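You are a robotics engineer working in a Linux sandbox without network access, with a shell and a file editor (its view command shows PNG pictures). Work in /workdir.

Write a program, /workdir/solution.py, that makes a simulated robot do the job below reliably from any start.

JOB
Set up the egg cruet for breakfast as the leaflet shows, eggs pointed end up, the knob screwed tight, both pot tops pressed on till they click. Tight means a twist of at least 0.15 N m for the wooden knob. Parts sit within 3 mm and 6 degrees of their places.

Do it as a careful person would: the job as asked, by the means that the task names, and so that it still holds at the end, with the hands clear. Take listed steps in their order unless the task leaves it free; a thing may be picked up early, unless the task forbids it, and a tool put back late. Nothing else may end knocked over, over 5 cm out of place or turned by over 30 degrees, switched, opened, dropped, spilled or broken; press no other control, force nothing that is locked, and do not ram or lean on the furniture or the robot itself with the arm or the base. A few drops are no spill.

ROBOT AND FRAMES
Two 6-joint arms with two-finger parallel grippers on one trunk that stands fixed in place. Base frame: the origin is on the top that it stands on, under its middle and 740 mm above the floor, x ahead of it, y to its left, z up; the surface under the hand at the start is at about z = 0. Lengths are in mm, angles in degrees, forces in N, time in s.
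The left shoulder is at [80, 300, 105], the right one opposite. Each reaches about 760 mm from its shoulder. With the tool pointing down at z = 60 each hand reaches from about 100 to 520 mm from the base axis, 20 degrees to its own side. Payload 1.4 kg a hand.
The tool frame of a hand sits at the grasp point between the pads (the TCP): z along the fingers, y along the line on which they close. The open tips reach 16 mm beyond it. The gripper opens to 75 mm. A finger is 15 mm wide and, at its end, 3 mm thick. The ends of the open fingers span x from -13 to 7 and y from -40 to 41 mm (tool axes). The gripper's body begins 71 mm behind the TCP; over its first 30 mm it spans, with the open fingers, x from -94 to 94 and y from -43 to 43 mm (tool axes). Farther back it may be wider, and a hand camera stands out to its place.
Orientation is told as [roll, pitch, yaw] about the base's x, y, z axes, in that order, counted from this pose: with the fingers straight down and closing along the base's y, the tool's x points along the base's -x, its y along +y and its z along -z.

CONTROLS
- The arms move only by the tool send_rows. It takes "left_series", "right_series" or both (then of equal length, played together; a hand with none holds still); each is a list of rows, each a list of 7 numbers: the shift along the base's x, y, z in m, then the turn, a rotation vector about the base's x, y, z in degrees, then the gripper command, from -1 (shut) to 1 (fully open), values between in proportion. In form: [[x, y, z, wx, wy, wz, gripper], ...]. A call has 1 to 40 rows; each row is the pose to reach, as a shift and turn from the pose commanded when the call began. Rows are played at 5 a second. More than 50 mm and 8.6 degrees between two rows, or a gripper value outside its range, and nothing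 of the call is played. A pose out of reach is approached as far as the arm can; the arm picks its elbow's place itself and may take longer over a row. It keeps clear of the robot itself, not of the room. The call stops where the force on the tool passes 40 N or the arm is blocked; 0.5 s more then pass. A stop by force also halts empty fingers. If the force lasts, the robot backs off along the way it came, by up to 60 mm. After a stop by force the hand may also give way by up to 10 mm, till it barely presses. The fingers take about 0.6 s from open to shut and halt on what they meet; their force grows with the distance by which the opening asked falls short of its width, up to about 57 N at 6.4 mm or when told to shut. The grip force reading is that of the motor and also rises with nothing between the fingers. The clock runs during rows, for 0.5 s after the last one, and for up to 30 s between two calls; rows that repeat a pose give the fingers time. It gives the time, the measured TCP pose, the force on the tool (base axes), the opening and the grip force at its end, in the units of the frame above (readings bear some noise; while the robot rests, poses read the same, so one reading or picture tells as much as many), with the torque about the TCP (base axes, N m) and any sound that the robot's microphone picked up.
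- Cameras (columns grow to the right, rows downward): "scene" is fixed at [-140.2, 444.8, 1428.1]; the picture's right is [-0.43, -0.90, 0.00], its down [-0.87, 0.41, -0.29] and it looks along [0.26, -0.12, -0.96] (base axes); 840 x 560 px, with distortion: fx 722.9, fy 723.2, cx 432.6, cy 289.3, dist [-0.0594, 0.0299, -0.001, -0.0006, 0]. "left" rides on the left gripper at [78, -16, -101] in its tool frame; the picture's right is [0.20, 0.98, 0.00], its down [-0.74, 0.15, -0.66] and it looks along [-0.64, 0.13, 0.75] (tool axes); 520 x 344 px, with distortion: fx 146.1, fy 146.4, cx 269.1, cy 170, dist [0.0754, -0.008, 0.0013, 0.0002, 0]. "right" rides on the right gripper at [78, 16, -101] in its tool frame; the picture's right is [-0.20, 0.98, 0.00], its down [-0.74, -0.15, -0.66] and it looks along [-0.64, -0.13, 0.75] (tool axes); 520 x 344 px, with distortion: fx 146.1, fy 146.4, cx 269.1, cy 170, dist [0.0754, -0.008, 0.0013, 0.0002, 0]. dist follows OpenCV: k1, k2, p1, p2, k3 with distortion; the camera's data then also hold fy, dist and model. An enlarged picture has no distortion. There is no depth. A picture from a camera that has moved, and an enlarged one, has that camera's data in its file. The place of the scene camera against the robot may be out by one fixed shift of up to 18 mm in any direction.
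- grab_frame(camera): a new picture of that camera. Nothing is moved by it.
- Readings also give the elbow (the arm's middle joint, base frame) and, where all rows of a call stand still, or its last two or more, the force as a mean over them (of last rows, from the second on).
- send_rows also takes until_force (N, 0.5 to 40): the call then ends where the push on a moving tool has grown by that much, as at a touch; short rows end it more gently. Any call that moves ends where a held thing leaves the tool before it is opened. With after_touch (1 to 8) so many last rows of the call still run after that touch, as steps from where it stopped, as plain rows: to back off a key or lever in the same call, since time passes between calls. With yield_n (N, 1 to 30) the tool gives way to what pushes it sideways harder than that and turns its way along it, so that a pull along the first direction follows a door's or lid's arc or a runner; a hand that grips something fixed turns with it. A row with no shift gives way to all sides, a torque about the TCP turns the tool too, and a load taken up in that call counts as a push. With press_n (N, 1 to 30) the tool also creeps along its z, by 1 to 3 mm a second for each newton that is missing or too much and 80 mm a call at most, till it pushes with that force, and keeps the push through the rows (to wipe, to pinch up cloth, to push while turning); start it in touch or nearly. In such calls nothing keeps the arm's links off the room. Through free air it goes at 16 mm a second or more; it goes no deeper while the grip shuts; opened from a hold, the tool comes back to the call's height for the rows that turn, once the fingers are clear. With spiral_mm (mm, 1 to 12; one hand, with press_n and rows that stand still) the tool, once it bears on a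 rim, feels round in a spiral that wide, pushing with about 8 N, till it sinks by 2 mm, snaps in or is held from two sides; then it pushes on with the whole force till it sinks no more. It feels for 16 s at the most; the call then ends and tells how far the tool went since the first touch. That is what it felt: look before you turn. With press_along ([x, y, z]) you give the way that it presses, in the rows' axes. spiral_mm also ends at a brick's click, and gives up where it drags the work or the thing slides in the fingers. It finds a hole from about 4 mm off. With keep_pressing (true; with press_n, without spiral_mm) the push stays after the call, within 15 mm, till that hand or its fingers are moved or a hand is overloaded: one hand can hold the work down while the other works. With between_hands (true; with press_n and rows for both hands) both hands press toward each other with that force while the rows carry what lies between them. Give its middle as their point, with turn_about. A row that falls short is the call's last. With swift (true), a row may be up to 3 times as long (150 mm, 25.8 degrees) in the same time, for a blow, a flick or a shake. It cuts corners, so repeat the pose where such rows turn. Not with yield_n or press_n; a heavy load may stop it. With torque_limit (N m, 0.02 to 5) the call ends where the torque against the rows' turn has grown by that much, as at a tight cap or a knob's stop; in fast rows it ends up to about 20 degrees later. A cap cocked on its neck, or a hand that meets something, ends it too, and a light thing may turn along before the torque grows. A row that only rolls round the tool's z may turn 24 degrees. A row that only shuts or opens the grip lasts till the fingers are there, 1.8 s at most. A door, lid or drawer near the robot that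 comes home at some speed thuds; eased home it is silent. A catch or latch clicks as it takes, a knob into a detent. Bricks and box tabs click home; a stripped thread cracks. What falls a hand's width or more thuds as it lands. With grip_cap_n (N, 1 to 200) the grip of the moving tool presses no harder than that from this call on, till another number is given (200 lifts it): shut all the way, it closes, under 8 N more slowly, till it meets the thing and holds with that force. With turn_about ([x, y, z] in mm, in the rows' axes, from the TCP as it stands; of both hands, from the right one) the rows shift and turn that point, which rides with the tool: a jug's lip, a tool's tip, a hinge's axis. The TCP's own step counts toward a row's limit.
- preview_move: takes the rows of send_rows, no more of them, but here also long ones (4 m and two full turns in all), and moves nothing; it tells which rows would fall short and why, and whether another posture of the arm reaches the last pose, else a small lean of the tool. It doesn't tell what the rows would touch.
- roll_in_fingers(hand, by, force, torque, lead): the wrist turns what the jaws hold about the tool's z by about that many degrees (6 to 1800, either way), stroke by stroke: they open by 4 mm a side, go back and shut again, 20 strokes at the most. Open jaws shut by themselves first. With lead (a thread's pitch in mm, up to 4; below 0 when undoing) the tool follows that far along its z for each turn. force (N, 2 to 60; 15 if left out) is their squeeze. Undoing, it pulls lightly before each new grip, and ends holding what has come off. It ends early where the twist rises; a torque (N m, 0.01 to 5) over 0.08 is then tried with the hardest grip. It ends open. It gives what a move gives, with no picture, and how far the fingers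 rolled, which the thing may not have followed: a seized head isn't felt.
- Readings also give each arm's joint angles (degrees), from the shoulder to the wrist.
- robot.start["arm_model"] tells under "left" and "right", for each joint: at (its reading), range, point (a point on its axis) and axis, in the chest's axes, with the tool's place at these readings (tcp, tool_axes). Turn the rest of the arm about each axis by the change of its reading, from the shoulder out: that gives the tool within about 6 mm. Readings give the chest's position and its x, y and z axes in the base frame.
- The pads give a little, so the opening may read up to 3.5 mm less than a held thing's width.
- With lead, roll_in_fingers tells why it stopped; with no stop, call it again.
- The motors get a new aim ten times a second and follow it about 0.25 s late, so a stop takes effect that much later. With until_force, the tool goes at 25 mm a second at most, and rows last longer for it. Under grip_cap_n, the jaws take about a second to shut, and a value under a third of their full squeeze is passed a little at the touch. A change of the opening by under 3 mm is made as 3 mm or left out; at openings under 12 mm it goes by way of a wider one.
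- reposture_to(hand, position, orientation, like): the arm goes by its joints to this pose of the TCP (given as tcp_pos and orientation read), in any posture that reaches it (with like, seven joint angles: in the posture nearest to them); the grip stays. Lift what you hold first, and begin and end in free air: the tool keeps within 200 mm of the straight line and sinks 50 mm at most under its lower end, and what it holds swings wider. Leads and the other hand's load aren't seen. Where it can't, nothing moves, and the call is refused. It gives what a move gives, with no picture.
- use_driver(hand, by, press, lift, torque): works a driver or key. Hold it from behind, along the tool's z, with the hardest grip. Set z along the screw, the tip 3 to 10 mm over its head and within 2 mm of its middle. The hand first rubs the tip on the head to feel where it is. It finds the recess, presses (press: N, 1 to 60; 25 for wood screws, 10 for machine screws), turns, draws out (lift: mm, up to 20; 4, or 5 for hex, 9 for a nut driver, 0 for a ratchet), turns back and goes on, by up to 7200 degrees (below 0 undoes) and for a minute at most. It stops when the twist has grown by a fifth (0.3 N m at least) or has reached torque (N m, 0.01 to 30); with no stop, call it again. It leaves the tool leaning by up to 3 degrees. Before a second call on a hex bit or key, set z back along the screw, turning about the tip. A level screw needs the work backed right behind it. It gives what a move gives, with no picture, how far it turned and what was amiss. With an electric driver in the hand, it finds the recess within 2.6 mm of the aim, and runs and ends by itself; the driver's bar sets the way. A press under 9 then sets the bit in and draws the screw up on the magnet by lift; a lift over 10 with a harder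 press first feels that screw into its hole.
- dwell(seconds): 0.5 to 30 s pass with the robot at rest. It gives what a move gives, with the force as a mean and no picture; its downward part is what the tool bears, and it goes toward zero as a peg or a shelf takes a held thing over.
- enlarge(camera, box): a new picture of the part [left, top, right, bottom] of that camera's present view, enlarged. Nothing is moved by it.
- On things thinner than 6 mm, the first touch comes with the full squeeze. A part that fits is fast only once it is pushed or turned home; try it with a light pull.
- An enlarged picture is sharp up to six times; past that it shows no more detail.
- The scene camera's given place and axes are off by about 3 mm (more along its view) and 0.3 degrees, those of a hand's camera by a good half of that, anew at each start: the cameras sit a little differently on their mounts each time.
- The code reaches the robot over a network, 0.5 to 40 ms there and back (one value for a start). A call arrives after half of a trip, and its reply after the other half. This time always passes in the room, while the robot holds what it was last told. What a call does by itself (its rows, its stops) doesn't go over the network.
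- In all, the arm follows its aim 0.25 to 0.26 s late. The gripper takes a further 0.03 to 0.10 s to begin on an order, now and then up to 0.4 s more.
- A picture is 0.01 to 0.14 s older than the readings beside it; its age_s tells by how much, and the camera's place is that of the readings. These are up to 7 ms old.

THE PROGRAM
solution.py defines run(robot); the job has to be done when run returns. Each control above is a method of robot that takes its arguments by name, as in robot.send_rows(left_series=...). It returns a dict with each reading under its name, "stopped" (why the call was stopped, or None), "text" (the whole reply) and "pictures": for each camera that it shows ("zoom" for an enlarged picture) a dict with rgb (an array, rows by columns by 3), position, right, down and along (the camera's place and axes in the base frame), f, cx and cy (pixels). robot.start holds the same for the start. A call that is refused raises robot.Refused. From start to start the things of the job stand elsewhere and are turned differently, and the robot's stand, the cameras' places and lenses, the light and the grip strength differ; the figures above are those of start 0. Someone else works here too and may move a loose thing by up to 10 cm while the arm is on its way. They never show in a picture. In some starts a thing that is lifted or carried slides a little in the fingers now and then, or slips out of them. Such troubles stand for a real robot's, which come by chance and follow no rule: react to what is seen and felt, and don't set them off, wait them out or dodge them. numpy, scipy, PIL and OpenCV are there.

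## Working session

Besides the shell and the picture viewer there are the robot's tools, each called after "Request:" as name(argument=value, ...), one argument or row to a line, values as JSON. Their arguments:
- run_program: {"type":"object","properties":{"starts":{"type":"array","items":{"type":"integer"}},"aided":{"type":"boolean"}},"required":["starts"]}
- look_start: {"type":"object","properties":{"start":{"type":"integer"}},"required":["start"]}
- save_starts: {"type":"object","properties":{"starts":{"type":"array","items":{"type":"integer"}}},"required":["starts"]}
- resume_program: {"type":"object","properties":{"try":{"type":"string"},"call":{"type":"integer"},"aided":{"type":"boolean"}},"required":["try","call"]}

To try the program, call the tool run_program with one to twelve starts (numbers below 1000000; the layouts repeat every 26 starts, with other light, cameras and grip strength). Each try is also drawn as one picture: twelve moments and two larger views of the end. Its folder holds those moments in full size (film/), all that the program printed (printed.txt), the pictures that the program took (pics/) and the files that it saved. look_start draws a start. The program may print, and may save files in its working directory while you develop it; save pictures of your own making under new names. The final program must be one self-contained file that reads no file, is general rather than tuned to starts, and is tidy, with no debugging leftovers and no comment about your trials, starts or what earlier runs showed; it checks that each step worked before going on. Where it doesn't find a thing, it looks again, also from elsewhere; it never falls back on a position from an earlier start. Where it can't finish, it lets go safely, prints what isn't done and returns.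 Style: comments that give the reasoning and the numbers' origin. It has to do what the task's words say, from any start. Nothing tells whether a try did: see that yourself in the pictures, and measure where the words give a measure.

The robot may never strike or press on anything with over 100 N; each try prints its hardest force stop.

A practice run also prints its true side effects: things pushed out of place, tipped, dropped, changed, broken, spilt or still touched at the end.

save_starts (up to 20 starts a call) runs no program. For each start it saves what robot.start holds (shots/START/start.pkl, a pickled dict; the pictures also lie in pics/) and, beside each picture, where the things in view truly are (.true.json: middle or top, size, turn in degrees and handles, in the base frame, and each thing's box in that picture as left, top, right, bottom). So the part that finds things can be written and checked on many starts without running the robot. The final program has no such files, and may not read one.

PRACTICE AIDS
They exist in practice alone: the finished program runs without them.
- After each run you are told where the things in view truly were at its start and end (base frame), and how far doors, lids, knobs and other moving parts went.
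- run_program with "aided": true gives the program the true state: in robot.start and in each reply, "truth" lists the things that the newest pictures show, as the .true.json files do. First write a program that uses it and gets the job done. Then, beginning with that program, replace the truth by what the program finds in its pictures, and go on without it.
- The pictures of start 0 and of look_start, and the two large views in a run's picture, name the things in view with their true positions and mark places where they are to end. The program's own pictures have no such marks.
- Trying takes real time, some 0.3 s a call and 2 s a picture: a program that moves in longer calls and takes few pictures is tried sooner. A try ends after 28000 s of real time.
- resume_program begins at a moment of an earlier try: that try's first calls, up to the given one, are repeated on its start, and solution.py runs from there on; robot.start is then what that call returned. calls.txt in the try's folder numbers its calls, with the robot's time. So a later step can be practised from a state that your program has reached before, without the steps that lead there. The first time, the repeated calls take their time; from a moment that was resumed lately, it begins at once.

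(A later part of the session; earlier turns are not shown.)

```bash
cd /workdir && cat src/g_plan.py src/h_scout.py
```

```text
# ---------------------------------------------------------------- choosing grips and ways

Grip = collections.namedtuple("Grip", "height depth squeeze")
# How high on a part the pads meet it, how far beyond the TCP they do so, and their force in N.
GRIPS = {
    "column": Grip(40.5, 6.0, 25),
    "cup": Grip(43.0, 6.0, 15),
    "egg": Grip(24.3, 10.0, 6),
    "pot": Grip(33.0, 6.0, 20),
    "top": Grip(10.0, 9.5, 30),
    "gallery": Grip(14.5, 10.5, 30),
    "knob": Grip(21.5, 7.0, 15),
    "spoon": Grip(89.7, 5.0, 20),
}
# Where else along a fallen part the pads may meet it, if something is in the way there, and the part's width at those places.
SPARE_GRIPS = {"column": {20: 17.6, 57: 17.6, 68: 17.6}, "cup": {2: 33.6}, "pot": {10: 32.0, 21: 32.0}, "knob": {6: 17.8},
               "spoon": {20: 6.4, 42: 6.4, 62: 6.4}}
HOVER = 10.0  # how far over a seat's mouth a part is carried
HOP = 8.0  # what setting a part down on the way costs, on the scale of `grip_costs`


def grip_pose(kind, heading, lean, height=None):
    return shift(Z, height or GRIPS[kind].height) @ aim(np.asarray(heading, float), lean) @ frame((1.0, 0, -GRIPS[kind].depth))


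def grips_of(kind, lying):
    """Tool poses in the part's frame. Those in one row are the same to the part, by its symmetry."""
    headings = {"gallery": [[0, 90, 180, 270]], "spoon": [[0], [90], [180], [270]]}.get(kind, [range(0, 360, 15)])
    leans = [*range(-45, 56, 5)] + [-135, -120, -105, -90, -75, -60, 65, 75, 90, 105, 120, 135] * (kind != "spoon")
    grips = [grip_pose(kind, row, lean) for row in headings for lean in leans]
    if lying and kind == "spoon":
        # It lies so flat that the lower corner of the 9 mm fingertips is aimed at its middle; they feel for the rest.
        grips += [grip_pose(kind, [heading], side * lean, height) @ shift(Z, -4.5 * abs(np.cos(np.radians(lean))) - 10.5)
                  for heading, side, lean in grid(range(0, 360, 90), (1, -1), range(45, 136, 15))
                  for height in [None] + [*SPARE_GRIPS[kind]] * (heading in (0, 180))]
    elif lying:
        grips += [grip_pose(kind, headings[0], side * lean, height)
                  for side, lean in grid((1, -1), range(45, 136, 15)) for height in SPARE_GRIPS.get(kind, ())]
    if lying and kind in ROUND and kind != "column":
        # When it has rolled against something, a short part can also be taken by its two ends.
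        grips += [shift(Z, size_of(kind)[2] / 2) @ aim(np.array(headings[0], float), 90.0) @ turn(Z, roll) @ frame((1.0, 0, -8.0))
                  for roll in (90.0, -90.0)]
    # The slim parts are taken 2.5 mm less deep when they lie, which keeps the fingertips 5 mm over the table.
    return np.array(grips) @ shift(Z, -2.5 * (lying and kind in ("knob", "column")))


def height_at(kind, grips):
    """How far along a part the pads meet it."""
    return carry(grips, [(-1.0, 0, GRIPS[kind].depth)])[..., 0, 2]


def width_at(kind, grip):
    across = np.abs(grip[:3, 1]).argmax()
    widths = {GRIPS[kind].height: {"column": 23.0, "gallery": 21.1}.get(kind, size_of(kind)[across]), **SPARE_GRIPS.get(kind, {})}
    return widths[min(widths, key=lambda height: abs(height - height_at(kind, grip)) * (across != 2))]


def opening_for(kind, grip, spare):
    return min(round(width_at(kind, grip) + 2 * spare), 75)


def rise_for(kind):
    """How far the hand must rise from its grip for the fingertips to pass over the part."""
    return size_of(kind)[2] - GRIPS[kind].height - GRIPS[kind].depth + 26.0


def posture_costs(arm, q):
    spare, room = arm.slack(q), own_room(q)
    return np.where((spare < 2) | (room < 8), np.inf, np.maximum(8 - spare, 0) / 3 + np.maximum(35 - room, 0) / 6)


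def drawn_out(arm, seat, slant, height):
    """The motion that draws a part so high out of its seat, leaning toward the arm by `slant` degrees as it comes free."""
    mouth = seat.pose[:3, 3] + seat.depth * Z
    # The wrist needs about a degree of lean for each 5 mm of height.
    lean = np.maximum(slant + (np.asarray(height) - seat.depth) / 5, 0) * (slant > 0)
    return frame(mouth) @ turn(unit(np.cross(mouth - arm.foot[:3, 3], Z)), lean) @ shift(Z, height) @ frame(-mouth)


def best_slant(arm, kind, seat, tools):
    """The slant at which to leave or enter a seat, and its cost. Only the gallery's short, roomy slots allow any."""
    slants = np.array([6.5, 4.0, 1.5, 0.0] if seat.host.kind == "gallery" else [0.0])

    def cost(slant, height):
        return posture_costs(arm, arm.joints(drawn_out(arm, seat, slant, height) @ tools)) + slant ** 2 / 12

    # The way is hardest at its top, or where the leaning begins.
    costs = np.array([np.maximum(cost(s, max(rise_for(kind), seat.depth + HOVER)), cost(s, seat.depth - 5 * s)) for s in slants])
    return slants[costs.argmin(0)], costs.min(0)


def grip_costs(arm, kind, grips, seat, relief, spare, shunned):
    """How awkward each grip is for a part in this seat: about 1 for a small drawback, infinite if it can't be done."""
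    pose, depth = seat.pose, seat.depth
    tools = pose @ grips
    q = arm.joints(tools)
    cost = np.maximum(posture_costs(arm, q), best_slant(arm, kind, seat, tools)[1])
    if kind == "knob" and depth:
        # It must be turned clockwise a little, three headings, before the thread holds it.
        cost[np.isinf([np.roll(cost, k, axis=1) for k in (1, 2, 3)]).any(0)] = np.inf
    # At 15 degrees of lean the camera sees both the foot of a part and the place under it.
    lean = np.degrees(np.arctan2(-tools[..., 2, 0], -tools[..., 2, 2]))
    cost += np.abs(lean - 15) ** 1.5 / 150 + (q[..., 5] / 110) ** 2
    cost += 2.0 * (np.abs(height_at(kind, grips) - GRIPS[kind].height) > 11)
    # Held by its faces, a spoon shows the camera only its edge.
    cost += 2.0 * (kind == "spoon") * np.abs(grips[..., 0, 1])
    cost += np.where(np.abs(tools[..., 2, 1]) > 0.2, np.inf, 100 * tools[..., 2, 1] ** 2)
    for hand, tool in shunned:
        cost += 5.0 * (hand == arm.hand) * np.exp(-(change(tool, tools) ** 2).sum(-1) / 30 ** 2)
    for row in np.flatnonzero(np.isfinite(cost).any(1)):
        able = np.isfinite(cost[row])
        hand = hand_points(opening_for(kind, grips[row, 0], spare))
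        points = carry(tools[row, able], hand)
        for margin, price in ((2, np.inf), (6, 2.5), (12, 1.0)):
            cost[row, able] += np.where(relief.gap(points, margin).min(-1) < -1.0, price, 0)
        cost[row, able] += np.maximum(14 - relief.gap(points[:, hand[:, 2] < -15], 6).min(-1), 0).clip(0, 14) / 4
        # The robot keeps its hands well away from the mast at the origin; the other arm's shoulder can't be swung aside.
        cost[row, able] += np.maximum(110 - norm(points[..., :2], axis=-1).min(-1), 0) / 10
        cost[row, able] += np.maximum(100 - norm(np.linspace(arm.foot[:2, 3], pose[:2, 3], 20), axis=1).min(), 0) / 5
        cost[row, able] += np.where(norm(points[..., :2] - arm.foot[:2, 3] * (1, -1), axis=-1).min(-1) < 110, np.inf, 0)
        # The camera must see the mouth of the seat from above it, and the part as it is gripped.
        lens = (tools[row, able] @ arm.mount)[:, :3, 3]
        for eye, mark in ((lens + (depth + 5) * Z, pose[:3, 3] + (depth + 6) * Z), (lens, tools[row, able, :3, 3])):
            sight = mark + np.linspace(0.13, 1, 30)[:, None, None] * (eye - mark)
            cost[row, able] += 1.5 * (relief.gap(sight, 2).min(0) < 0) + 1.0 * (relief.gap(sight, 6).min(0) < 0)
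    return cost


Move = collections.namedtuple("Move", "cost thing goal arm grip jaws seat grip_there")


def plan(bench, thing, goal, spare=8.0):
    """The first move of the best chain of moves that brings the thing to its goal; the open jaws leave `spare` mm a side."""
    relief = Relief([t for t in bench.things if t is not thing] + [bench.stand])
    grips = grips_of(thing.kind, tilt_of(thing.pose) > 30)

    def costs(seat, room):
        return np.array([grip_costs(arm, thing.kind, grips, seat, relief, room, bench.shunned) for arm in bench.arms])

    here = np.full((2,) + grips.shape[:2], np.inf)
    for a, arm in enumerate(bench.arms):
        if arm.held is thing:
            # The grip as it truly is takes the place of the one most like it.
            row, column = np.unravel_index(np.argmin(norm(rotvec(grips @ arm.in_hand), axis=-1)), grips.shape[:2])
            grips[row], here[a, row] = grips[row] @ inv(arm.in_hand @ grips[row, column]), 0.0
    if np.isinf(here).all():
        here = costs(bench.perch(thing), spare)
    seats, there = [goal], costs(goal, 6.0)[None]
    if (here.min(-1) + there.min(-1)).min() > HOP + 1:
        seats += bench.relays(thing, relief)
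        there = np.array([there[0]] + [costs(s, 8.0) for s in seats[1:]])
    best = there.min(-1)
    links = (best[:, None] + best).min((2, 3)) + HOP
    # A part that was left waiting in the goal, or sits badly in it, bars it for the others.
    to_go = np.where((np.arange(len(seats)) == 0) & bench.vacant(goal, thing), 0.0, np.inf)
    for _ in range(3):
        to_go = np.minimum(to_go, (links + to_go).min(1))
    total = here.min(-1) + best + to_go[:, None, None]
    if np.isinf(total).all() and spare > 3.5:
        return plan(bench, thing, goal, 3.5)
    s, a, row = np.unravel_index(np.argmin(total), total.shape)
    grip, grip_there = grips[row, here[a, row].argmin()], grips[row, there[s, a, row].argmin()]
    return Move(total.min(), thing, goal, bench.arms[a], grip, opening_for(thing.kind, grip, spare), seats[s], grip_there)


def posture(swing, reach=250.0, height=220.0, heading=0.0, lean=25.0):
    return joints_for(turn(Z, swing) @ frame((reach, 0, height)) @ aim(heading, lean))


def way_to(bench, arm, goal):
    """Corners of the shortest clear way to the joint angles `goal`, through poses above and around both ends."""
    relief = Relief([t for t in bench.things if t is not arm.held] + [bench.stand])
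    other = bench.other(arm).body(bench.other(arm).q)
    points = np.r_[hand_points(round(arm.width)), carry(arm.in_hand, arm.held.skin(4.0)) if arm.held else hand_points(round(arm.jaws))[:80]]

    def around(q):
        tool, (ahead, across, _) = arm.tool_at(q), rot(q[0] * Z).T
        shifts = grid((0, -70), (0, -60, 60), (0, 25, 60, 105, 160))[1:] @ [ahead, across, Z]
        # A hand that leans farther reaches higher.
        tries = arm.joints(frame(tool[:3, 3] + shifts[:, None], rot(np.outer((0, -12, -25, -45), across)) @ tool[:3, :3]))
        return [row[able][0] for row, able in zip(tries, arm.slack(tries) > 1) if able.any()] + [posture(q[0], height=270.0, lean=30.0)]

    nodes = np.array([arm.q, goal] + around(arm.q) + around(goal))
    # The ends may be tight; what counts is that the way from them, and straight over them, is no tighter.
    ends = carry(arm.tool_at(nodes[:2]), points)
    leeway = {margin: np.minimum(relief.gap(ends, margin + 2) - 1, least) for margin, least in ((0, 4.0), (6, 2.0))}

    def toll(a, b):
        q, at = rows_along(nodes[[a, b]], 0.25), [k for k in (a, b) if k < 2]
        swept = carry(arm.tool_at(q), points)
        over = np.abs(swept - ends[:, None])[..., :2].max(-1) < 4
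        over[at] = True
        if (any((relief.gap(swept, margin) < np.where(over, least[:, None], 4.0).min(0)).any() for margin, least in leeway.items())
                or own_room(q).min() < (own_room(nodes[:2]) - 2)[at].min(initial=25.0) or other.distance(swept[::3, ::5]).min() < 25):
            return np.inf
        return 1.0 * (relief.gap(swept, 12).min(1) < 6).sum() + 0.35 * (relief.gap(swept, 24).min(1) < 18).sum()

    lengths, weighed = np.abs(nodes[:, None] - nodes).max(-1) / 60 + 0.3, set()
    while True:
        total, before = dijkstra(lengths, indices=0, return_predecessors=True)
        if np.isinf(total[1]):
            raise Trouble(f"no clear way for the {arm.hand} hand")
        route = [1]
        while route[0]:
            route.insert(0, before[route[0]])
        legs = set(zip(route, route[1:])) - weighed
        if not legs:
            return nodes[route]
        for leg in legs:
            lengths[leg] += toll(*leg)
        weighed |= legs
# ---------------------------------------------------------------- moving about and looking around

class Scout(Bench):
    """Takes the arms from place to place, and the cameras to where they can find what is missing."""

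    def travel(self, arm, goal):
        self.follow(arm, way_to(self, arm, goal))

    def follow(self, arm, corners):
        say("travel", arm.hand, len(corners), corners[-1].round())  #DEV
        arrived = arm.play(rows_along(corners, 0.7 if arm.held else 1.0))
        arm.rest = np.eye(4)
        if not arrived:
            raise Trouble(f"the {arm.hand} hand was stopped on its way: {arm.reply['stopped']}")
        if np.abs(arm.q - corners[-1]).max() > 6:
            raise Trouble(f"the {arm.hand} hand did not get where it was sent")

    def park(self, arm):
        goal = posture(55.0 * SIDE[arm.hand])
        if np.abs(arm.q - goal).max() > 10:
            self.travel(arm, goal)

    def calibrate(self, arm):
        """Looks at the known things from four unlike postures, which tells most of the arm's errors."""
        offsets = np.array([t.p for t in self.things if t.kind != "leaflet"] + [(330, 0, 0)]) - arm.foot[:3, 3]
        x, y, _ = np.exp(-norm(offsets, axis=1) / 120) @ offsets
        swing, fingers = np.clip(np.degrees(np.arctan2(y, x)), -45, 45), False
        for by, reach, heading, lean in ((0, 260, 0, 20), (-15, 280, 50, 35), (15, 330, -50, 35), (0, 380, 0, 25)):
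            self.travel(arm, posture(swing + by, reach, 190.0, heading, lean))
            fingers = fingers or self.find_fingers(arm)
            try:
                self.look(arm)
            except Lost:
                continue
        say("errors", fingers, arm.errors)  #DEV

    def scene_scans(self, thorough):
        """Searches with the scene camera, the arms swung aside one way and then another. Returns which cells it saw."""
        whole = Picture(self.robot.start["pictures"]["scene"], self.eye)
        searched = np.zeros(len(TABLE), bool)
        for _ in range(3):
            left = ~searched & whole.shows(TABLE + 15 * Z, [self.stand] + self.all("leaflet")) & (thorough | (self.remoteness(TABLE) == 0))
            cells, parks = TABLE[left], {}
            for arm in self.arms:
                choices = [posture(swing * SIDE[arm.hand]) for swing in (55, 35, 75, 15, 95, -5, 115, -35)]
                parks[arm] = min(choices, key=lambda q: arm.body(q).hides(cells + 15 * Z, self.eye.p) @ (1 + 2 * (cells[:, 0] > 180)))
            bodies = [arm.body(q) for arm, q in parks.items()]
            corners = cells[:, None] + grid((-15, 15), (-15, 15), 15)
            searched[left] = whole.shows(corners.reshape(-1, 3), bodies).reshape(-1, 4).all(1)
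            if (searched & left).sum() < 12:
                break
            for arm in sorted(self.arms, key=lambda a: -parks[a][0] * SIDE[a.hand]):
                self.travel(arm, parks[arm])
            self.scan("scene", self.picture("scene", self.eye), TABLE[searched & left], [self.stand] + bodies, thorough)
            if not self.missing:
                break
        return searched

    def in_range(self, picture, screens):
        """Which table cells a hand camera shows well enough to search them."""
        inside = picture.holds(picture.project(TABLE + 20 * Z), 25)
        return inside & picture.shows(TABLE + 20 * Z, screens) & (norm(TABLE - picture.camera.p, axis=1) < 420)

    def hand_scan(self, arm, cells, thorough):
        (wide,), screens = self.look(arm)
        cells = TABLE[cells & self.in_range(wide, screens)]
        if len(cells):
            self.scan(arm.hand, wide, cells, screens, thorough)

    def stations(self, reaches, judge):
        """Postures above everything on the table for the empty hands, and what judge(picture, screens) says of the view from each."""
        stations, verdicts = [], []
        for arm, swing, reach, heading in itertools.product(self.arms, range(-45, 116, 20), reaches, (0, -65, 65)):
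            q = posture(swing * SIDE[arm.hand], reach, 175.0, heading, 15.0)
            picture = Picture(self.robot.start["pictures"][arm.hand], Thing("camera", arm.tool_at(q) @ arm.mount))
            hand = Thing("hand", arm.tool_at(q), solids=hand_solids(arm.width), margin=8.0)
            if np.isfinite(posture_costs(arm, q)) and not arm.held:
                stations.append((arm, q))
                verdicts.append(judge(picture, [hand, self.stand] + self.things))
        return stations, np.array(verdicts)

    def examine(self, thing):
        """A single outline fits a fallen part lying in several ways, so it is looked at from three sides."""
        points, middle, pictures = thing.world(thing.skin(6.0)), middle_of(thing.kind, thing.pose), []

        def judge(picture, screens):
            sight = picture.camera.p - middle
            seen = picture.shows(points + 6 * Z, screens).mean() * picture.holds(picture.project(points), 15).all()
            return np.r_[unit(sight), seen ** 2 / norm(sight)]

        # Meanwhile it must not serve the camera as a landmark.
        thing.known = False
        stations, views = self.stations((220, 300, 380), judge)
        for _ in range(3):
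            best = np.argmax(views[:, 3])
            arm, q = stations[best]
            self.park(self.other(arm))
            self.travel(arm, q)
            (wide,), _ = self.look(arm)
            pictures.append(self.picture(arm.hand, wide.camera, close_box(wide, middle + 1.3 * (points - middle))))
            views[:, 3] *= np.minimum(norm(views[:, :3] - views[best, :3], axis=1), 0.9)
        say("  examine", thing.name, middle, tilt_of(thing.pose), [unit(p.camera.p - middle) for p in pictures])  #DEV
        fit_anyhow(pictures, thing, [t for t in self.things if any(t.hides(points, p.camera.p).any() for p in pictures)])
        say("  EXAMINED", thing.name, thing.score, thing.count, middle_of(thing.kind, thing.pose), tilt_of(thing.pose))  #DEV
        self.robot.examined(pictures, thing)  #DEV
        thing.known, thing.pose, thing.doubt = True, levelled(thing.kind, thing.pose), resting_doubt(thing, 1.0, True)
        if thing.score < least_score(thing):
            self.lose(thing)
            raise Lost(f"what was taken for the {thing.name} is something else")

    def sweep(self, hope, thorough):
        """Searches with the hand cameras, first where `hope`, a weight for each table cell, is greatest."""
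        (stations, shows), times = self.stations((220, 330), self.in_range), np.zeros(len(TABLE))
        for _ in range(10 if thorough else 6):
            best = np.argmax(shows @ (hope * 0.1 ** times))
            arm, q = stations[best]
            self.park(self.other(arm))
            self.travel(arm, q)
            self.hand_scan(arm, times < 3, thorough)
            if not self.missing:
                break
            times += shows[best]
            shows[best] = False

    def survey(self, nearby=None):
        """Finds what is missing: with the camera of a hand that is `nearby`, then the scene camera, then both hands'."""
        self.robot.state(self, "bring", "survey")  #DEV
        if nearby and self.missing:
            self.hand_scan(nearby, cKDTree([t.p * (1, 1, 0) for t in self.missing]).query(TABLE)[0] < 150, False)
            if not self.missing:
                return
        for thorough in (False, True):
            searched = self.scene_scans(thorough)
            say("missing", [t.name for t in self.missing])  #DEV
            if not all(arm.sightings for arm in self.arms):
                for arm in self.arms:
                    self.park(self.other(arm))
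                    self.calibrate(arm)
                # The scene camera set the frame that everything is known in; the arms tell where the robot stands in it.
                self.stand.pose = frame(np.mean([arm.errors[:3] for arm in self.arms], axis=0) * (1, 1, 0))
            if self.missing:
                unseen = ~searched | np.any([t.hides(TABLE + 20 * Z, self.eye.p) for t in self.things], axis=0)
                landmarks = [t.p for t in self.missing if t.p.any()] or [t.p for t in self.all("tray")] + [(330, 0, 0)]
                self.sweep((0.15 + unseen) * np.exp(-(cKDTree(landmarks).query(TABLE)[0] / (300 + 200 * thorough)) ** 2), thorough)
            self.robot.state(self, "bring", "surveyed")  #DEV
            if not self.missing:
                return
        # The work goes on as far as it can without these; the emptier table may show them later.
        self.put_off += self.missing
```

```bash
cd /workdir && ls runs | tail -5; ls runs/043_start261; grep -n "TROUBLE\|MOVE" runs/043_start261/say.txt | sed -n 1,80p
```

```text
041_start254
042_start260
042_start261
043_start260
043_start261
calls.txt
film
film.png
log.pkl
pics
printed.txt
say.txt
solution.py
states.pkl
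44:62 MOVE column left 0.01 [419. 421.   4.] to [357. 220.  14.] lean 15 yaw 30 
58:78 TROUBLE the column has slipped out 
72:98 MOVE column left 18.01 [438. 401.  17.] to [115. 115.  15.] lean 105 yaw 0 RELAY
128:155 TROUBLE the column does not go in 
129:157 MOVE column left 16.6 [116. 115.  18.] to [168. 257.  15.] lean 102 yaw 1 RELAY
147:177 MOVE column left 6.43 [168. 257.  15.] to [357. 220.  14.] lean 65 yaw 0 
189:221 MOVE cup left 0.18 [324. 421.   4.] to [306. 174.  14.] lean 15 yaw 30 
207:243 TROUBLE the cup has slipped out 
219:264 MOVE cup left 0.19 [109. 578.   0.] to [306. 174.  14.] lean 15 yaw 75 
234:280 TROUBLE the cup has slipped out 
254:309 MOVE cup left 0.22 [313. 327.  13.] to [306. 174.  14.] lean 15 yaw 0 
283:340 MOVE cup left 0.12 [228. 421.   4.] to [311. 270.  14.] lean 15 yaw 60 
301:362 TROUBLE the cup has slipped out 
321:394 MOVE cup left 0.09 [218. 453.   4.] to [311. 270.  14.] lean 15 yaw 60 
356:431 MOVE cup left 0.08 [118. 499.   0.] to [402. 170.  14.] lean 15 yaw 105 
370:448 TROUBLE the cup has slipped out 
390:480 MOVE cup left 0.0 [203. 469.   5.] to [402. 170.  14.] lean 15 yaw 45 
425:518 MOVE cup left 3.94 [148. 555.  16.] to [407. 266.  14.] lean 50 yaw 0 
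458:559 MOVE salt left 0.34 [ 338. -100.    4.] to [362. 318.  14.] lean 20 yaw -45 
475:579 TROUBLE the salt has slipped out 
491:603 MOVE salt left 1.27 [385. -99.   6.] to [361. 318.  14.] lean 35 yaw -15 
528:646 MOVE pepper right 0.6 [ 339. -165.    4.] to [351. 122.  14.] lean 25 yaw 30 
543:662 TROUBLE the pepper has slipped out 
557:684 MOVE pepper right 11.7 [344. -76.  20.] to [352. 122.  14.] lean 50 yaw 0 
597:733 MOVE silver left 1.15 [ 233. -166.    4.] to [361. 318.  60.] lean 20 yaw -60 
610:747 TROUBLE the silver has slipped out 
631:787 MOVE silver right 34.39 [311.  75.  22.] to [230.   0.  20.] lean -135 yaw -75 RELAY
690:848 TROUBLE the silver does not go in 
691:850 MOVE silver right 38.09 [230.  -1.  24.] to [230.   0.  20.] lean -137 yaw 1 RELAY
732:890 TROUBLE the silver does not go in 
733:892 MOVE silver right 43.07 [230.   1.  24.] to [230.   0.  20.] lean -137 yaw 1 RELAY
777:935 TROUBLE the silver does not go in 
778:937 MOVE silver right 48.07 [230.   1.  24.] to [230.   0.  20.] lean -137 yaw 1 RELAY
822:980 TROUBLE the silver does not go in 
823:982 MOVE silver right 53.06 [230.   1.  24.] to [230.   0.  20.] lean -137 yaw 1 RELAY
867:1025 TROUBLE the silver does not go in 
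868:1027 MOVE silver right 58.05 [230.   2.  25.] to [230.   0.  20.] lean -137 yaw 1 RELAY
915:1073 TROUBLE the silver does not go in 
916:1075 MOVE silver right 63.03 [230.   0.  25.] to [230.   0.  20.] lean -137 yaw 1 RELAY
960:1118 TROUBLE the silver does not go in 
961:1120 MOVE silver right 68.04 [230.   1.  25.] to [230.   0.  20.] lean -137 yaw 1 RELAY
1008:1166 TROUBLE the silver does not go in 
1009:1168 MOVE silver right 73.05 [230.   2.  25.] to [230.   0.  20.] lean -137 yaw 1 RELAY
1056:1214 TROUBLE the silver does not go in 
1057:1216 MOVE silver right 78.05 [229.   1.  24.] to [230.   0.  20.] lean -137 yaw 1 RELAY
1101:1259 TROUBLE the silver does not go in 
1102:1261 MOVE silver right 83.02 [230.   0.  25.] to [230.   0.  20.] lean -137 yaw 0 RELAY
1146:1304 TROUBLE the silver does not go in 
```

```bash
cd /workdir && sed -n 625,735p runs/043_start261/say.txt | cut -c1-170; sed -n 66,150p runs/043_start261/say.txt | cut -c1-170
```

```text
778 travel right 2 [-55. -14.  96.  73.  -0.   0.]
779 travel left 2 [ -5.   5.  86.  82. -14. -64.]
782 look left 0.51  cam [ 0.56  0.9   0.65 -0.07  0.2  -0.14] cup0.29/35
783   examine silver [311.95  75.9   11.39] 179.42 [array([-0.35,  0.03,  0.94]), array([-0.04, -0.71,  0.7 ]), array([-0.07,  0.76,  0.65])]
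783   EXAMINED silver 0.8 455.0 [311.08  75.04  11.5 ] 179.2
783 travel left 2 [ 55. -14.  96.  73.   0.  -0.]
787 MOVE silver right 34.39 [311.  75.  22.] to [230.   0.  20.] lean -135 yaw -75 RELAY
787 travel right 3 [ 48.  19. 108.  16.  28.  30.]
791 look right 0.63  cam [ 0.22 -0.69 -0.27 -0.22 -0.33 -0.25] cup0.19/45
791   steer [ 0.24  0.66  4.    3.21 -0.6  -1.15]
794 look right 0.65  cam [-2.1   1.55 -0.12  0.   -0.01  0.2 ] leaflet0.28/46 cup0.24/17
794   steer [-4.69  1.59 -0.81 -1.39  0.84 -1.43]
797 look right 0.65  cam [-0.28  0.16  0.01 -0.08 -0.01 -0.03] leaflet0.27/49 cup0.30/15 salt0.26/21 nest0.23/14
797   steer [ 0.17  0.24 -0.84 -0.67  0.16 -0.74]
797   thing silver 0.56 136.0 [311.42  74.87  20.51]
798   shut 30.6 28.5 [ 0.18  0.84 -0.56 -0.38  0.08 -0.71] [0.5 0.5 1.1]
801 look right 0.66  cam [ 0.18 -0.22 -0.65  0.07  0.11  0.09] cup0.24/18
801   held 0.31 0.53  [-1.32 -0.6   1.53  0.07 -1.27 -0.  ] 30.6
801   lifted 30.6 tilt 178.58 [-0.5  0.3 -2.2]
801 travel right 3 [ 84.  13. 124.  35. -46.  97.]
805 look right 0.60  cam [ 0.36 -0.26 -1.93  0.16  0.19 -0.1 ]
805   held 0.60 0.76 SLID [ 1.17  0.5  -1.55 -0.23  0.32 -0.  ] 30.6
805 travel right 2 [ 84.  17. 126.  29. -46.  97.]
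808 look right 0.60  cam [ 0.77  0.16 -1.53  0.17  0.25 -0.1 ]
808   held 0.67 0.68  [ 0.13 -0.01 -0.22  0.01 -0.27 -0.  ] 30.6
808   steer [ 0.48  0.98 -0.03 -0.23  0.29  0.26]
811 look right 0.62  cam [-1.61  0.5   0.12 -0.06 -0.17  0.18]
811   held 0.69 0.73  [ 0.14 -0.01 -0.29  0.06 -0.28 -0.  ] 30.6
811   steer [-2.54 -0.38  0.58 -0.15 -0.17  0.53]
814 look right 0.62  cam [ 0.24  0.32  0.16 -0.02  0.08  0.06]
814   held 0.71 0.73  [ 0.03  0.02 -0.09 -0.02 -0.23 -0.  ] 30.6
814   steer [ 0.39 -0.22  0.36 -0.17 -0.1  -0.11]
815   sink -1.5 4.06 [-0.9 -1.5  4.3] [ 0.19 -0.13  0.   -0.24 -0.09 -0.09]
816   sink -7.06 3.85 [-0.5 -2.2  6.6] [ 0.09  0.05  0.   -0.24 -0.09  0.12]
817   sink -12.41 3.55 [0.7 0.7 9. ] [ 0.28  0.05  0.   -0.23  0.01  0.11]
818   MISSED 4.53
820 look right 0.63  cam [-0.07 -0.36  0.1   0.02  0.02  0.01]
820   held 0.72 0.72  [ 0.07  0.02 -0.15 -0.08 -0.22 -0.  ] 30.6
823 look right 0.63  cam [-0.4   0.34 -0.29 -0.01 -0.13  0.04]
823   held 0.73 0.72  [ 0.05  0.03 -0.13  0.02 -0.22 -0.  ] 30.6
823   steer [ 0.17 -1.54 -4.75 -0.76 -0.06 -0.11]
826 look right 0.63  cam [ 0.39 -0.27 -0.13 -0.03 -0.   -0.14]
826   held 0.68 0.69  [ 0.   -0.01  0.01  0.    0.08 -0.  ] 30.6
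826   steer [ 0.27  0.51  2.8   0.49 -0.3  -0.05]
827   sink -0.2 4.49 [-1.8 -1.1  6.2] [ 0.68  1.38  0.    0.5  -0.2  -0.06]
828   sink -6.19 4.28 [-2.1 -0.9  8.7] [ 0.38  1.66  0.    0.43 -0.19  0.07]
829   sink -11.97 3.4 [-0.9 -3.7  6. ] [0.01 1.98 0.   0.19 0.24 0.27]
830   MISSED 4.29
832 look right 0.62  cam [-0.06  0.21  0.19  0.02 -0.02  0.16]
832   held 0.72 0.73  [ 0.02 -0.03 -0.06  0.18 -0.04  0.  ] 30.6
835 look right 0.63  cam [ 0.19 -0.37 -0.33 -0.   -0.04 -0.08]
835   held 0.73 0.73  [-0.06  0.02  0.09 -0.12 -0.09 -0.  ] 30.6
835   steer [-0.15 -1.15 -5.02 -0.42  0.19  0.19]
838 look right 0.62  cam [-0.03  0.36  0.08 -0.08 -0.09 -0.12]
838   held 0.65 0.68  [-0.07 -0.01  0.12  0.03  0.18 -0.  ] 30.6
838   steer [ 0.03  1.64  4.87  0.54 -0.09 -0.32]
841 look right 0.63  cam [-0.48  0.01  0.38  0.08  0.05  0.19]
841   held 0.71 0.73  [ 0.06 -0.02 -0.12  0.16 -0.11  0.  ] 30.6
841   steer [-0.43 -1.14  0.02 -0.03  0.08  0.27]
842   sink -1.5 3.61 [-0.8 -5.3  6. ] [-0.63 -0.88  0.   -0.24  0.1   0.25]
843   sink -6.61 3.62 [-0.2 -5.3  6.6] [-1.02 -0.99  0.   -0.31  0.1   0.18]
844   sink -11.73 3.42 [-1.5 -1.5 10.9] [-1.22 -0.99  0.   -0.31  0.1   0.18]
845   MISSED 4.2
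847 look right 0.63  cam [ 0.37 -0.13 -0.07  0.01  0.04  0.01]
847   held 0.73 0.72  [-0.    0.01 -0.02  0.05 -0.04 -0.  ] 30.6
848 TROUBLE the silver does not go in 
850 MOVE silver right 38.09 [230.  -1.  24.] to [230.   0.  20.] lean -137 yaw 1 RELAY
850 travel right 2 [ 84.  17. 126.  29. -46.  97.]
853 look right 0.61  cam [ 0.5  -0.19 -1.44 -0.01 -0.03 -0.19]
853   held 0.68 0.72  [-0.24 -0.02  0.37  0.05  0.25  0.  ] 30.6
853   steer [ 0.21  1.47  5.87  0.52 -0.44 -0.21]
856 look right 0.62  cam [-0.71  0.66  0.06  0.08  0.09  0.21]
856   held 0.68 0.73  [ 0.27  0.   -0.45 -0.09 -0.33 -0.  ] 30.6
856   steer [-1.43  0.19 -0.18 -0.11  0.28  0.19]
857   sink -1.5 3.61 [-1.9  0.4  5.3] [-0.92  0.27  0.   -0.25  0.19  0.25]
858   sink -6.61 3.32 [-2.8  0.4  6.6] [-1.03  0.27  0.   -0.24  0.29  0.24]
859   sink -11.42 2.91 [-1.5 -2.4  8.4] [-1.33  0.62  0.   -0.45  0.31  0.33]
860   MISSED 3.3
862 look right 0.62  cam [-0.49  0.37  0.2   0.01  0.02  0.14]
862   held 0.73 0.73  [ 0.04  0.01 -0.11 -0.03 -0.23  0.  ] 30.6
865 look right 0.62  cam [-0.27 -0.27 -0.45  0.01  0.06  0.04]
865   held 0.73 0.72  [ 0.03  0.02 -0.09 -0.04 -0.11 -0.  ] 30.6
865   steer [-1.37  0.31 -5.64 -0.54  0.47  0.4 ]
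868 look right 0.62  cam [ 0.54  0.16  0.23 -0.06 -0.13 -0.1 ]
868   held 0.68 0.67  [-0.01  0.02  0.05  0.1   0.19  0.  ] 30.6
868   steer [ 0.32 -0.19  3.65  0.31  0.07 -0.53]
871 look right 0.62  cam [-0.17  0.12 -0.04  0.04 -0.03  0.03]
871   held 0.70 0.71  [-0.02  0.02  0.05  0.06 -0.05 -0.  ] 30.6
871   steer [ 0.3   0.18  0.63  0.41 -0.02 -0.03]
872   sink -1.5 4.4 [-1.3  0.1  6.7] [ 0.2   0.65  0.    0.33 -0.11  0.3 ]
873   sink -7.4 4.1 [-1.2 -0.5  7.1] [-0.1   0.99  0.   -0.01 -0.08  0.33]
874   sink -13.0 3.69 [-0.5  0.2  8.7] [-0.22  1.26  0.   -0.07  0.04  0.56]
875   MISSED 4.68
877 look right 0.62  cam [ 0.03  0.07  0.18 -0.05 -0.01  0.06]
877   held 0.70 0.70  [ 0.01  0.01 -0.    0.11 -0.02  0.  ] 30.6
880 look right 0.63  cam [-0.3  -0.13 -0.31  0.01  0.07 -0.06]
880   held 0.71 0.71  [-0.08  0.04  0.1   0.03 -0.04  0.  ] 30.6
880   steer [ 0.24 -1.25 -5.4  -0.39 -0.05  0.29]
883 look right 0.62  cam [ 0.48  0.21  0.21  0.01 -0.09 -0.11]
883   held 0.68 0.69  [ 0.04 -0.05 -0.05  0.03  0.06  0.  ] 30.6
883   steer [-0.07  0.56  2.55  0.54 -0.28 -0.14]
884   sink -0.45 4.23 [-0.1  1.9  3.2] [ 0.14  1.11  0.   -0.21 -0.2   0.06]
885   sink -6.18 4.03 [-0.6 -1.6  7.5] [ 0.15  1.1   0.   -0.28 -0.2  -0.02]
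886   sink -11.71 3.53 [-0.1  0.8  6.1] [-0.39  1.64  0.   -0.4   0.02  0.44]
887   MISSED 4.02
889 look right 0.62  cam [-0.38 -0.09  0.21  0.03  0.09  0.18]
889   held 0.72 0.73  [ 0.07 -0.03 -0.13  0.04 -0.03 -0.  ] 30.6
890 TROUBLE the silver does not go in 
892 MOVE silver right 43.07 [230.   1.  24.] to [230.   0.  20.] lean -137 yaw 1 RELAY
892 travel right 2 [ 84.  17. 126.  29. -46.  97.]
895 look right 0.62  cam [-0.52  0.63 -1.72 -0.02 -0.06 -0.04]
91 travel left 2 [ 55. -14.  96.  73.   0.  -0.]
92 travel right 2 [25. 22. 66. 77. -0. -0.]
94 look right 0.62  cam [ 0.18 -2.16  0.63  0.21  0.35 -0.24]
95   examine column [457.85 436.49  17.85] 88.87 [array([-0.47, -0.32,  0.82]), array([-0.85,  0.24,  0.47]), array([-0.24, -0.9 ,  0.36])]
95   EXAMINED column 0.5 799.0 [457.68 436.38  17.34] 89.21
95 travel right 2 [-55. -14.  96.  73.  -0.   0.]
98 MOVE column left 18.01 [438. 401.  17.] to [115. 115.  15.] lean 105 yaw 0 RELAY
98 travel left 2 [20. 39. 60. 71.  9. 35.]
101 look left 0.65  cam [-0.42  0.45  0.05 -0.33 -0.29 -0.18] nest0.16/21
101   steer [-3.05  0.19 -1.27 -0.66 -0.02 -0.21]
104 look left 0.65  cam [ 0.3  -0.46  0.17  0.09  0.11  0.02]
104   steer [ 3.49  1.39  3.92 -0.   -0.34  0.24]
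107 look left 0.66  cam [ 0.31 -0.81 -0.49  0.04  0.04  0.01]
107   steer [-0.28 -0.43 -2.39  0.08  0.49  0.12]
107   thing column 0.5 560.0 [437.82 400.22  17.86]
108   shut 16.9 20.0 [ 0.03 -1.15 -4.1   0.08  0.49  0.02] [ 1.1  0.6 -0.7]
111 look left 0.78  cam [-0.21 -0.07  0.14  0.03 -0.08  0.01]
111   held 0.21 0.49  [ 0.32 -0.62  0.12 -0.35  0.18 -0.  ] 16.9
111   lifted 16.9 tilt 89.42 [-1.1 -0.6 -1.9]
111 travel left 3 [-28. -18. 128.  69.  11.  68.]
115 look left 0.61  cam [ 0.59  1.18  0.69 -0.07  0.11  0.08]
115   held 0.21 0.54 SLID [ 0.78  0.11  3.21  0.49 -2.91 -0.02] 16.7
115 travel left 2 [-44. -16. 140.  57.   8.  84.]
118 look left 0.60  cam [-1.47  1.05  2.1  -0.25  0.18  0.1 ]
118   held 0.35 0.38  [ 0.04 -0.11  0.1   0.34  0.03  0.  ] 16.7
118   steer [-2.53 -0.2   2.69  0.21  0.12  0.07]
121 look left 0.64  cam [ 0.26  1.06  0.09 -0.    0.09 -0.17]
121   held 0.44 0.45  [ 0.02  0.01 -0.13  0.42  0.08  0.  ] 16.7
121   steer [-0.25  0.48  0.99 -0.56 -0.28  0.07]
122   sink -1.5 3.22 [-1.6  3.1  6.8] [-0.15  0.85  0.   -0.11 -0.05 -0.16]
123   sink -6.22 3.12 [-0.5  2.9 12.1] [-0.34  0.81  0.   -0.11 -0.05 -0.26]
124   MISSED 3.31
126 look left 0.64  cam [-0.1  -0.07 -0.19 -0.03  0.09  0.01]
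126   held 0.46 0.47  [ 0.01 -0.01 -0.17 -0.04  0.02 -0.  ] 16.7
129 look left 0.63  cam [ 0.   -0.39 -0.47 -0.01 -0.13  0.  ]
129   held 0.44 0.44  [ 0.01 -0.02 -0.13 -0.01  0.05  0.  ] 16.7
129   steer [-1.42  1.87 -4.71  0.19  0.37 -0.27]
132 look left 0.60  cam [-0.59 -0.19  0.43 -0.01 -0.04 -0.04]
132   held 0.40 0.40  [ 0.   -0.    0.1   0.4  -0.05  0.  ] 16.7
132   steer [ 0.52 -2.78  4.3  -0.27 -0.18  0.1 ]
135 look left 0.64  cam [ 0.09  0.49 -0.07 -0.07  0.03 -0.11]
135   held 0.46 0.45  [ 0.01 -0.01 -0.08  0.05  0.02  0.  ] 16.7
135   steer [-0.45  0.93 -0.22 -0.2  -0.04  0.01]
136   sink -1.5 3.08 [-2.3  2.2  3.7] [-0.01  0.97  0.    0.09  0.07 -0.04]
137   sink -6.08 2.78 [-1.7  2.9 11.2] [-0.69  0.99  0.    0.15 -0.01 -0.24]
138   MISSED 2.98
140 look left 0.64  cam [0.14 0.01 0.17 0.09 0.06 0.06]
140   held 0.46 0.46  [-0.02 -0.   -0.   -0.16 -0.04 -0.  ] 16.7
143 look left 0.64  cam [-0.02 -0.32 -0.27 -0.02 -0.15 -0.03]
143   held 0.45 0.45  [-0.01 -0.01  0.01  0.   -0.02  0.  ] 16.7
143   steer [-1.64  1.59 -5.09  0.53  0.27 -0.24]
146 look left 0.58  cam [-0.78  0.09  0.43  0.05  0.08  0.14]
146   held 0.41 0.41  [ 0.02 -0.01  0.05  0.28  0.03  0.  ] 16.7
146   steer [ 0.77 -1.67  4.22 -0.45 -0.63  0.29]
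149 look left 0.65  cam [-0.01 -0.37 -0.25 -0.01 -0.01 -0.28]
149   held 0.45 0.46  [ 0.02  0.   -0.08 -0.19 -0.02 -0.  ] 16.7
149   steer [ 0.24 -0.34 -0.15  0.09 -0.08 -0.18]
150   sink -1.5 3.04 [0.1 0.1 6.3] [ 0.54 -0.77  0.    0.09 -0.08 -0.28]
151   sink -6.04 3.17 [-1.6  0.9 11.2] [ 0.84 -0.62  0.   -0.11  0.01 -0.3 ]
152   MISSED 3.37
154 look left 0.63  cam [-0.   -0.01 -0.2  -0.   -0.03 -0.09]
154   held 0.46 0.46  [-0.01  0.   -0.02 -0.28 -0.03 -0.  ] 16.7
155 TROUBLE the column does not go in 
157 MOVE column left 16.6 [116. 115.  18.] to [168. 257.  15.] lean 102 yaw 1 RELAY
157 travel left 2 [-45. -14.  84.  80.   0.  -0.]
161 look left 0.61  cam [-1.67  1.98  0.03  0.21 -0.49  0.09]
161   held 0.49 0.50  [ 0.04 -0.   -0.12 -0.32 -0.05 -0.  ] 16.7
161 travel left 2 [-45. -20. 144.  51.  -7. -50.]
164 look left 0.63  cam [-1.29  0.78  0.24  0.19 -0.74 -0.15]
164   held 0.39 0.41  [-0.09 -0.    0.55 -0.61 -0.1  -0.  ] 16.7
164   steer [-0.7  -3.3   2.54 -0.67 -0.4   0.03]
167 look left 0.65  cam [ 1.24 -1.14 -1.1   0.14 -0.03  0.58]
167   held 0.42 0.42  [-0.01 -0.02  0.18 -0.08 -0.04 -0.  ] 16.7
167   steer [ 1.67 -1.25  0.45  0.04 -0.15  0.36]
170 look left 0.67  cam [ 0.14 -0.36 -0.07  0.01  0.01 -0.04]
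170   held 0.44 0.44  [ 0.03 -0.04  0.   -0.07 -0.03 -0.  ] 16.7
170   steer [-0.18 -0.3  -0.61 -0.12 -0.02 -0.1 ]
171   sink -1.5 0.18 [-0.5  0.6  4.8] [ 0.05 -0.39  0.   -0.02 -0.03 -0.1 ]
175 look left 0.57  cam [ 0.26  0.18  0.25  0.04 -0.09  0.04]
175   PLACED column 0.45 471.0 [-0.1   0.06 -1.45] 94.1 -1.34
175   double 0.37
177 MOVE column left 6.43 [168. 257.  15.] to [357. 220.  14.] lean 65 yaw 0 
177 travel left 2 [-57.   3. 122.  81.  13. -35.]
180 look left 0.58  cam [ 1.68 -1.45 -0.27 -0.81  0.07  0.59]
180   steer [-0.07 -1.71  1.74 -2.17  0.62  0.46]
```

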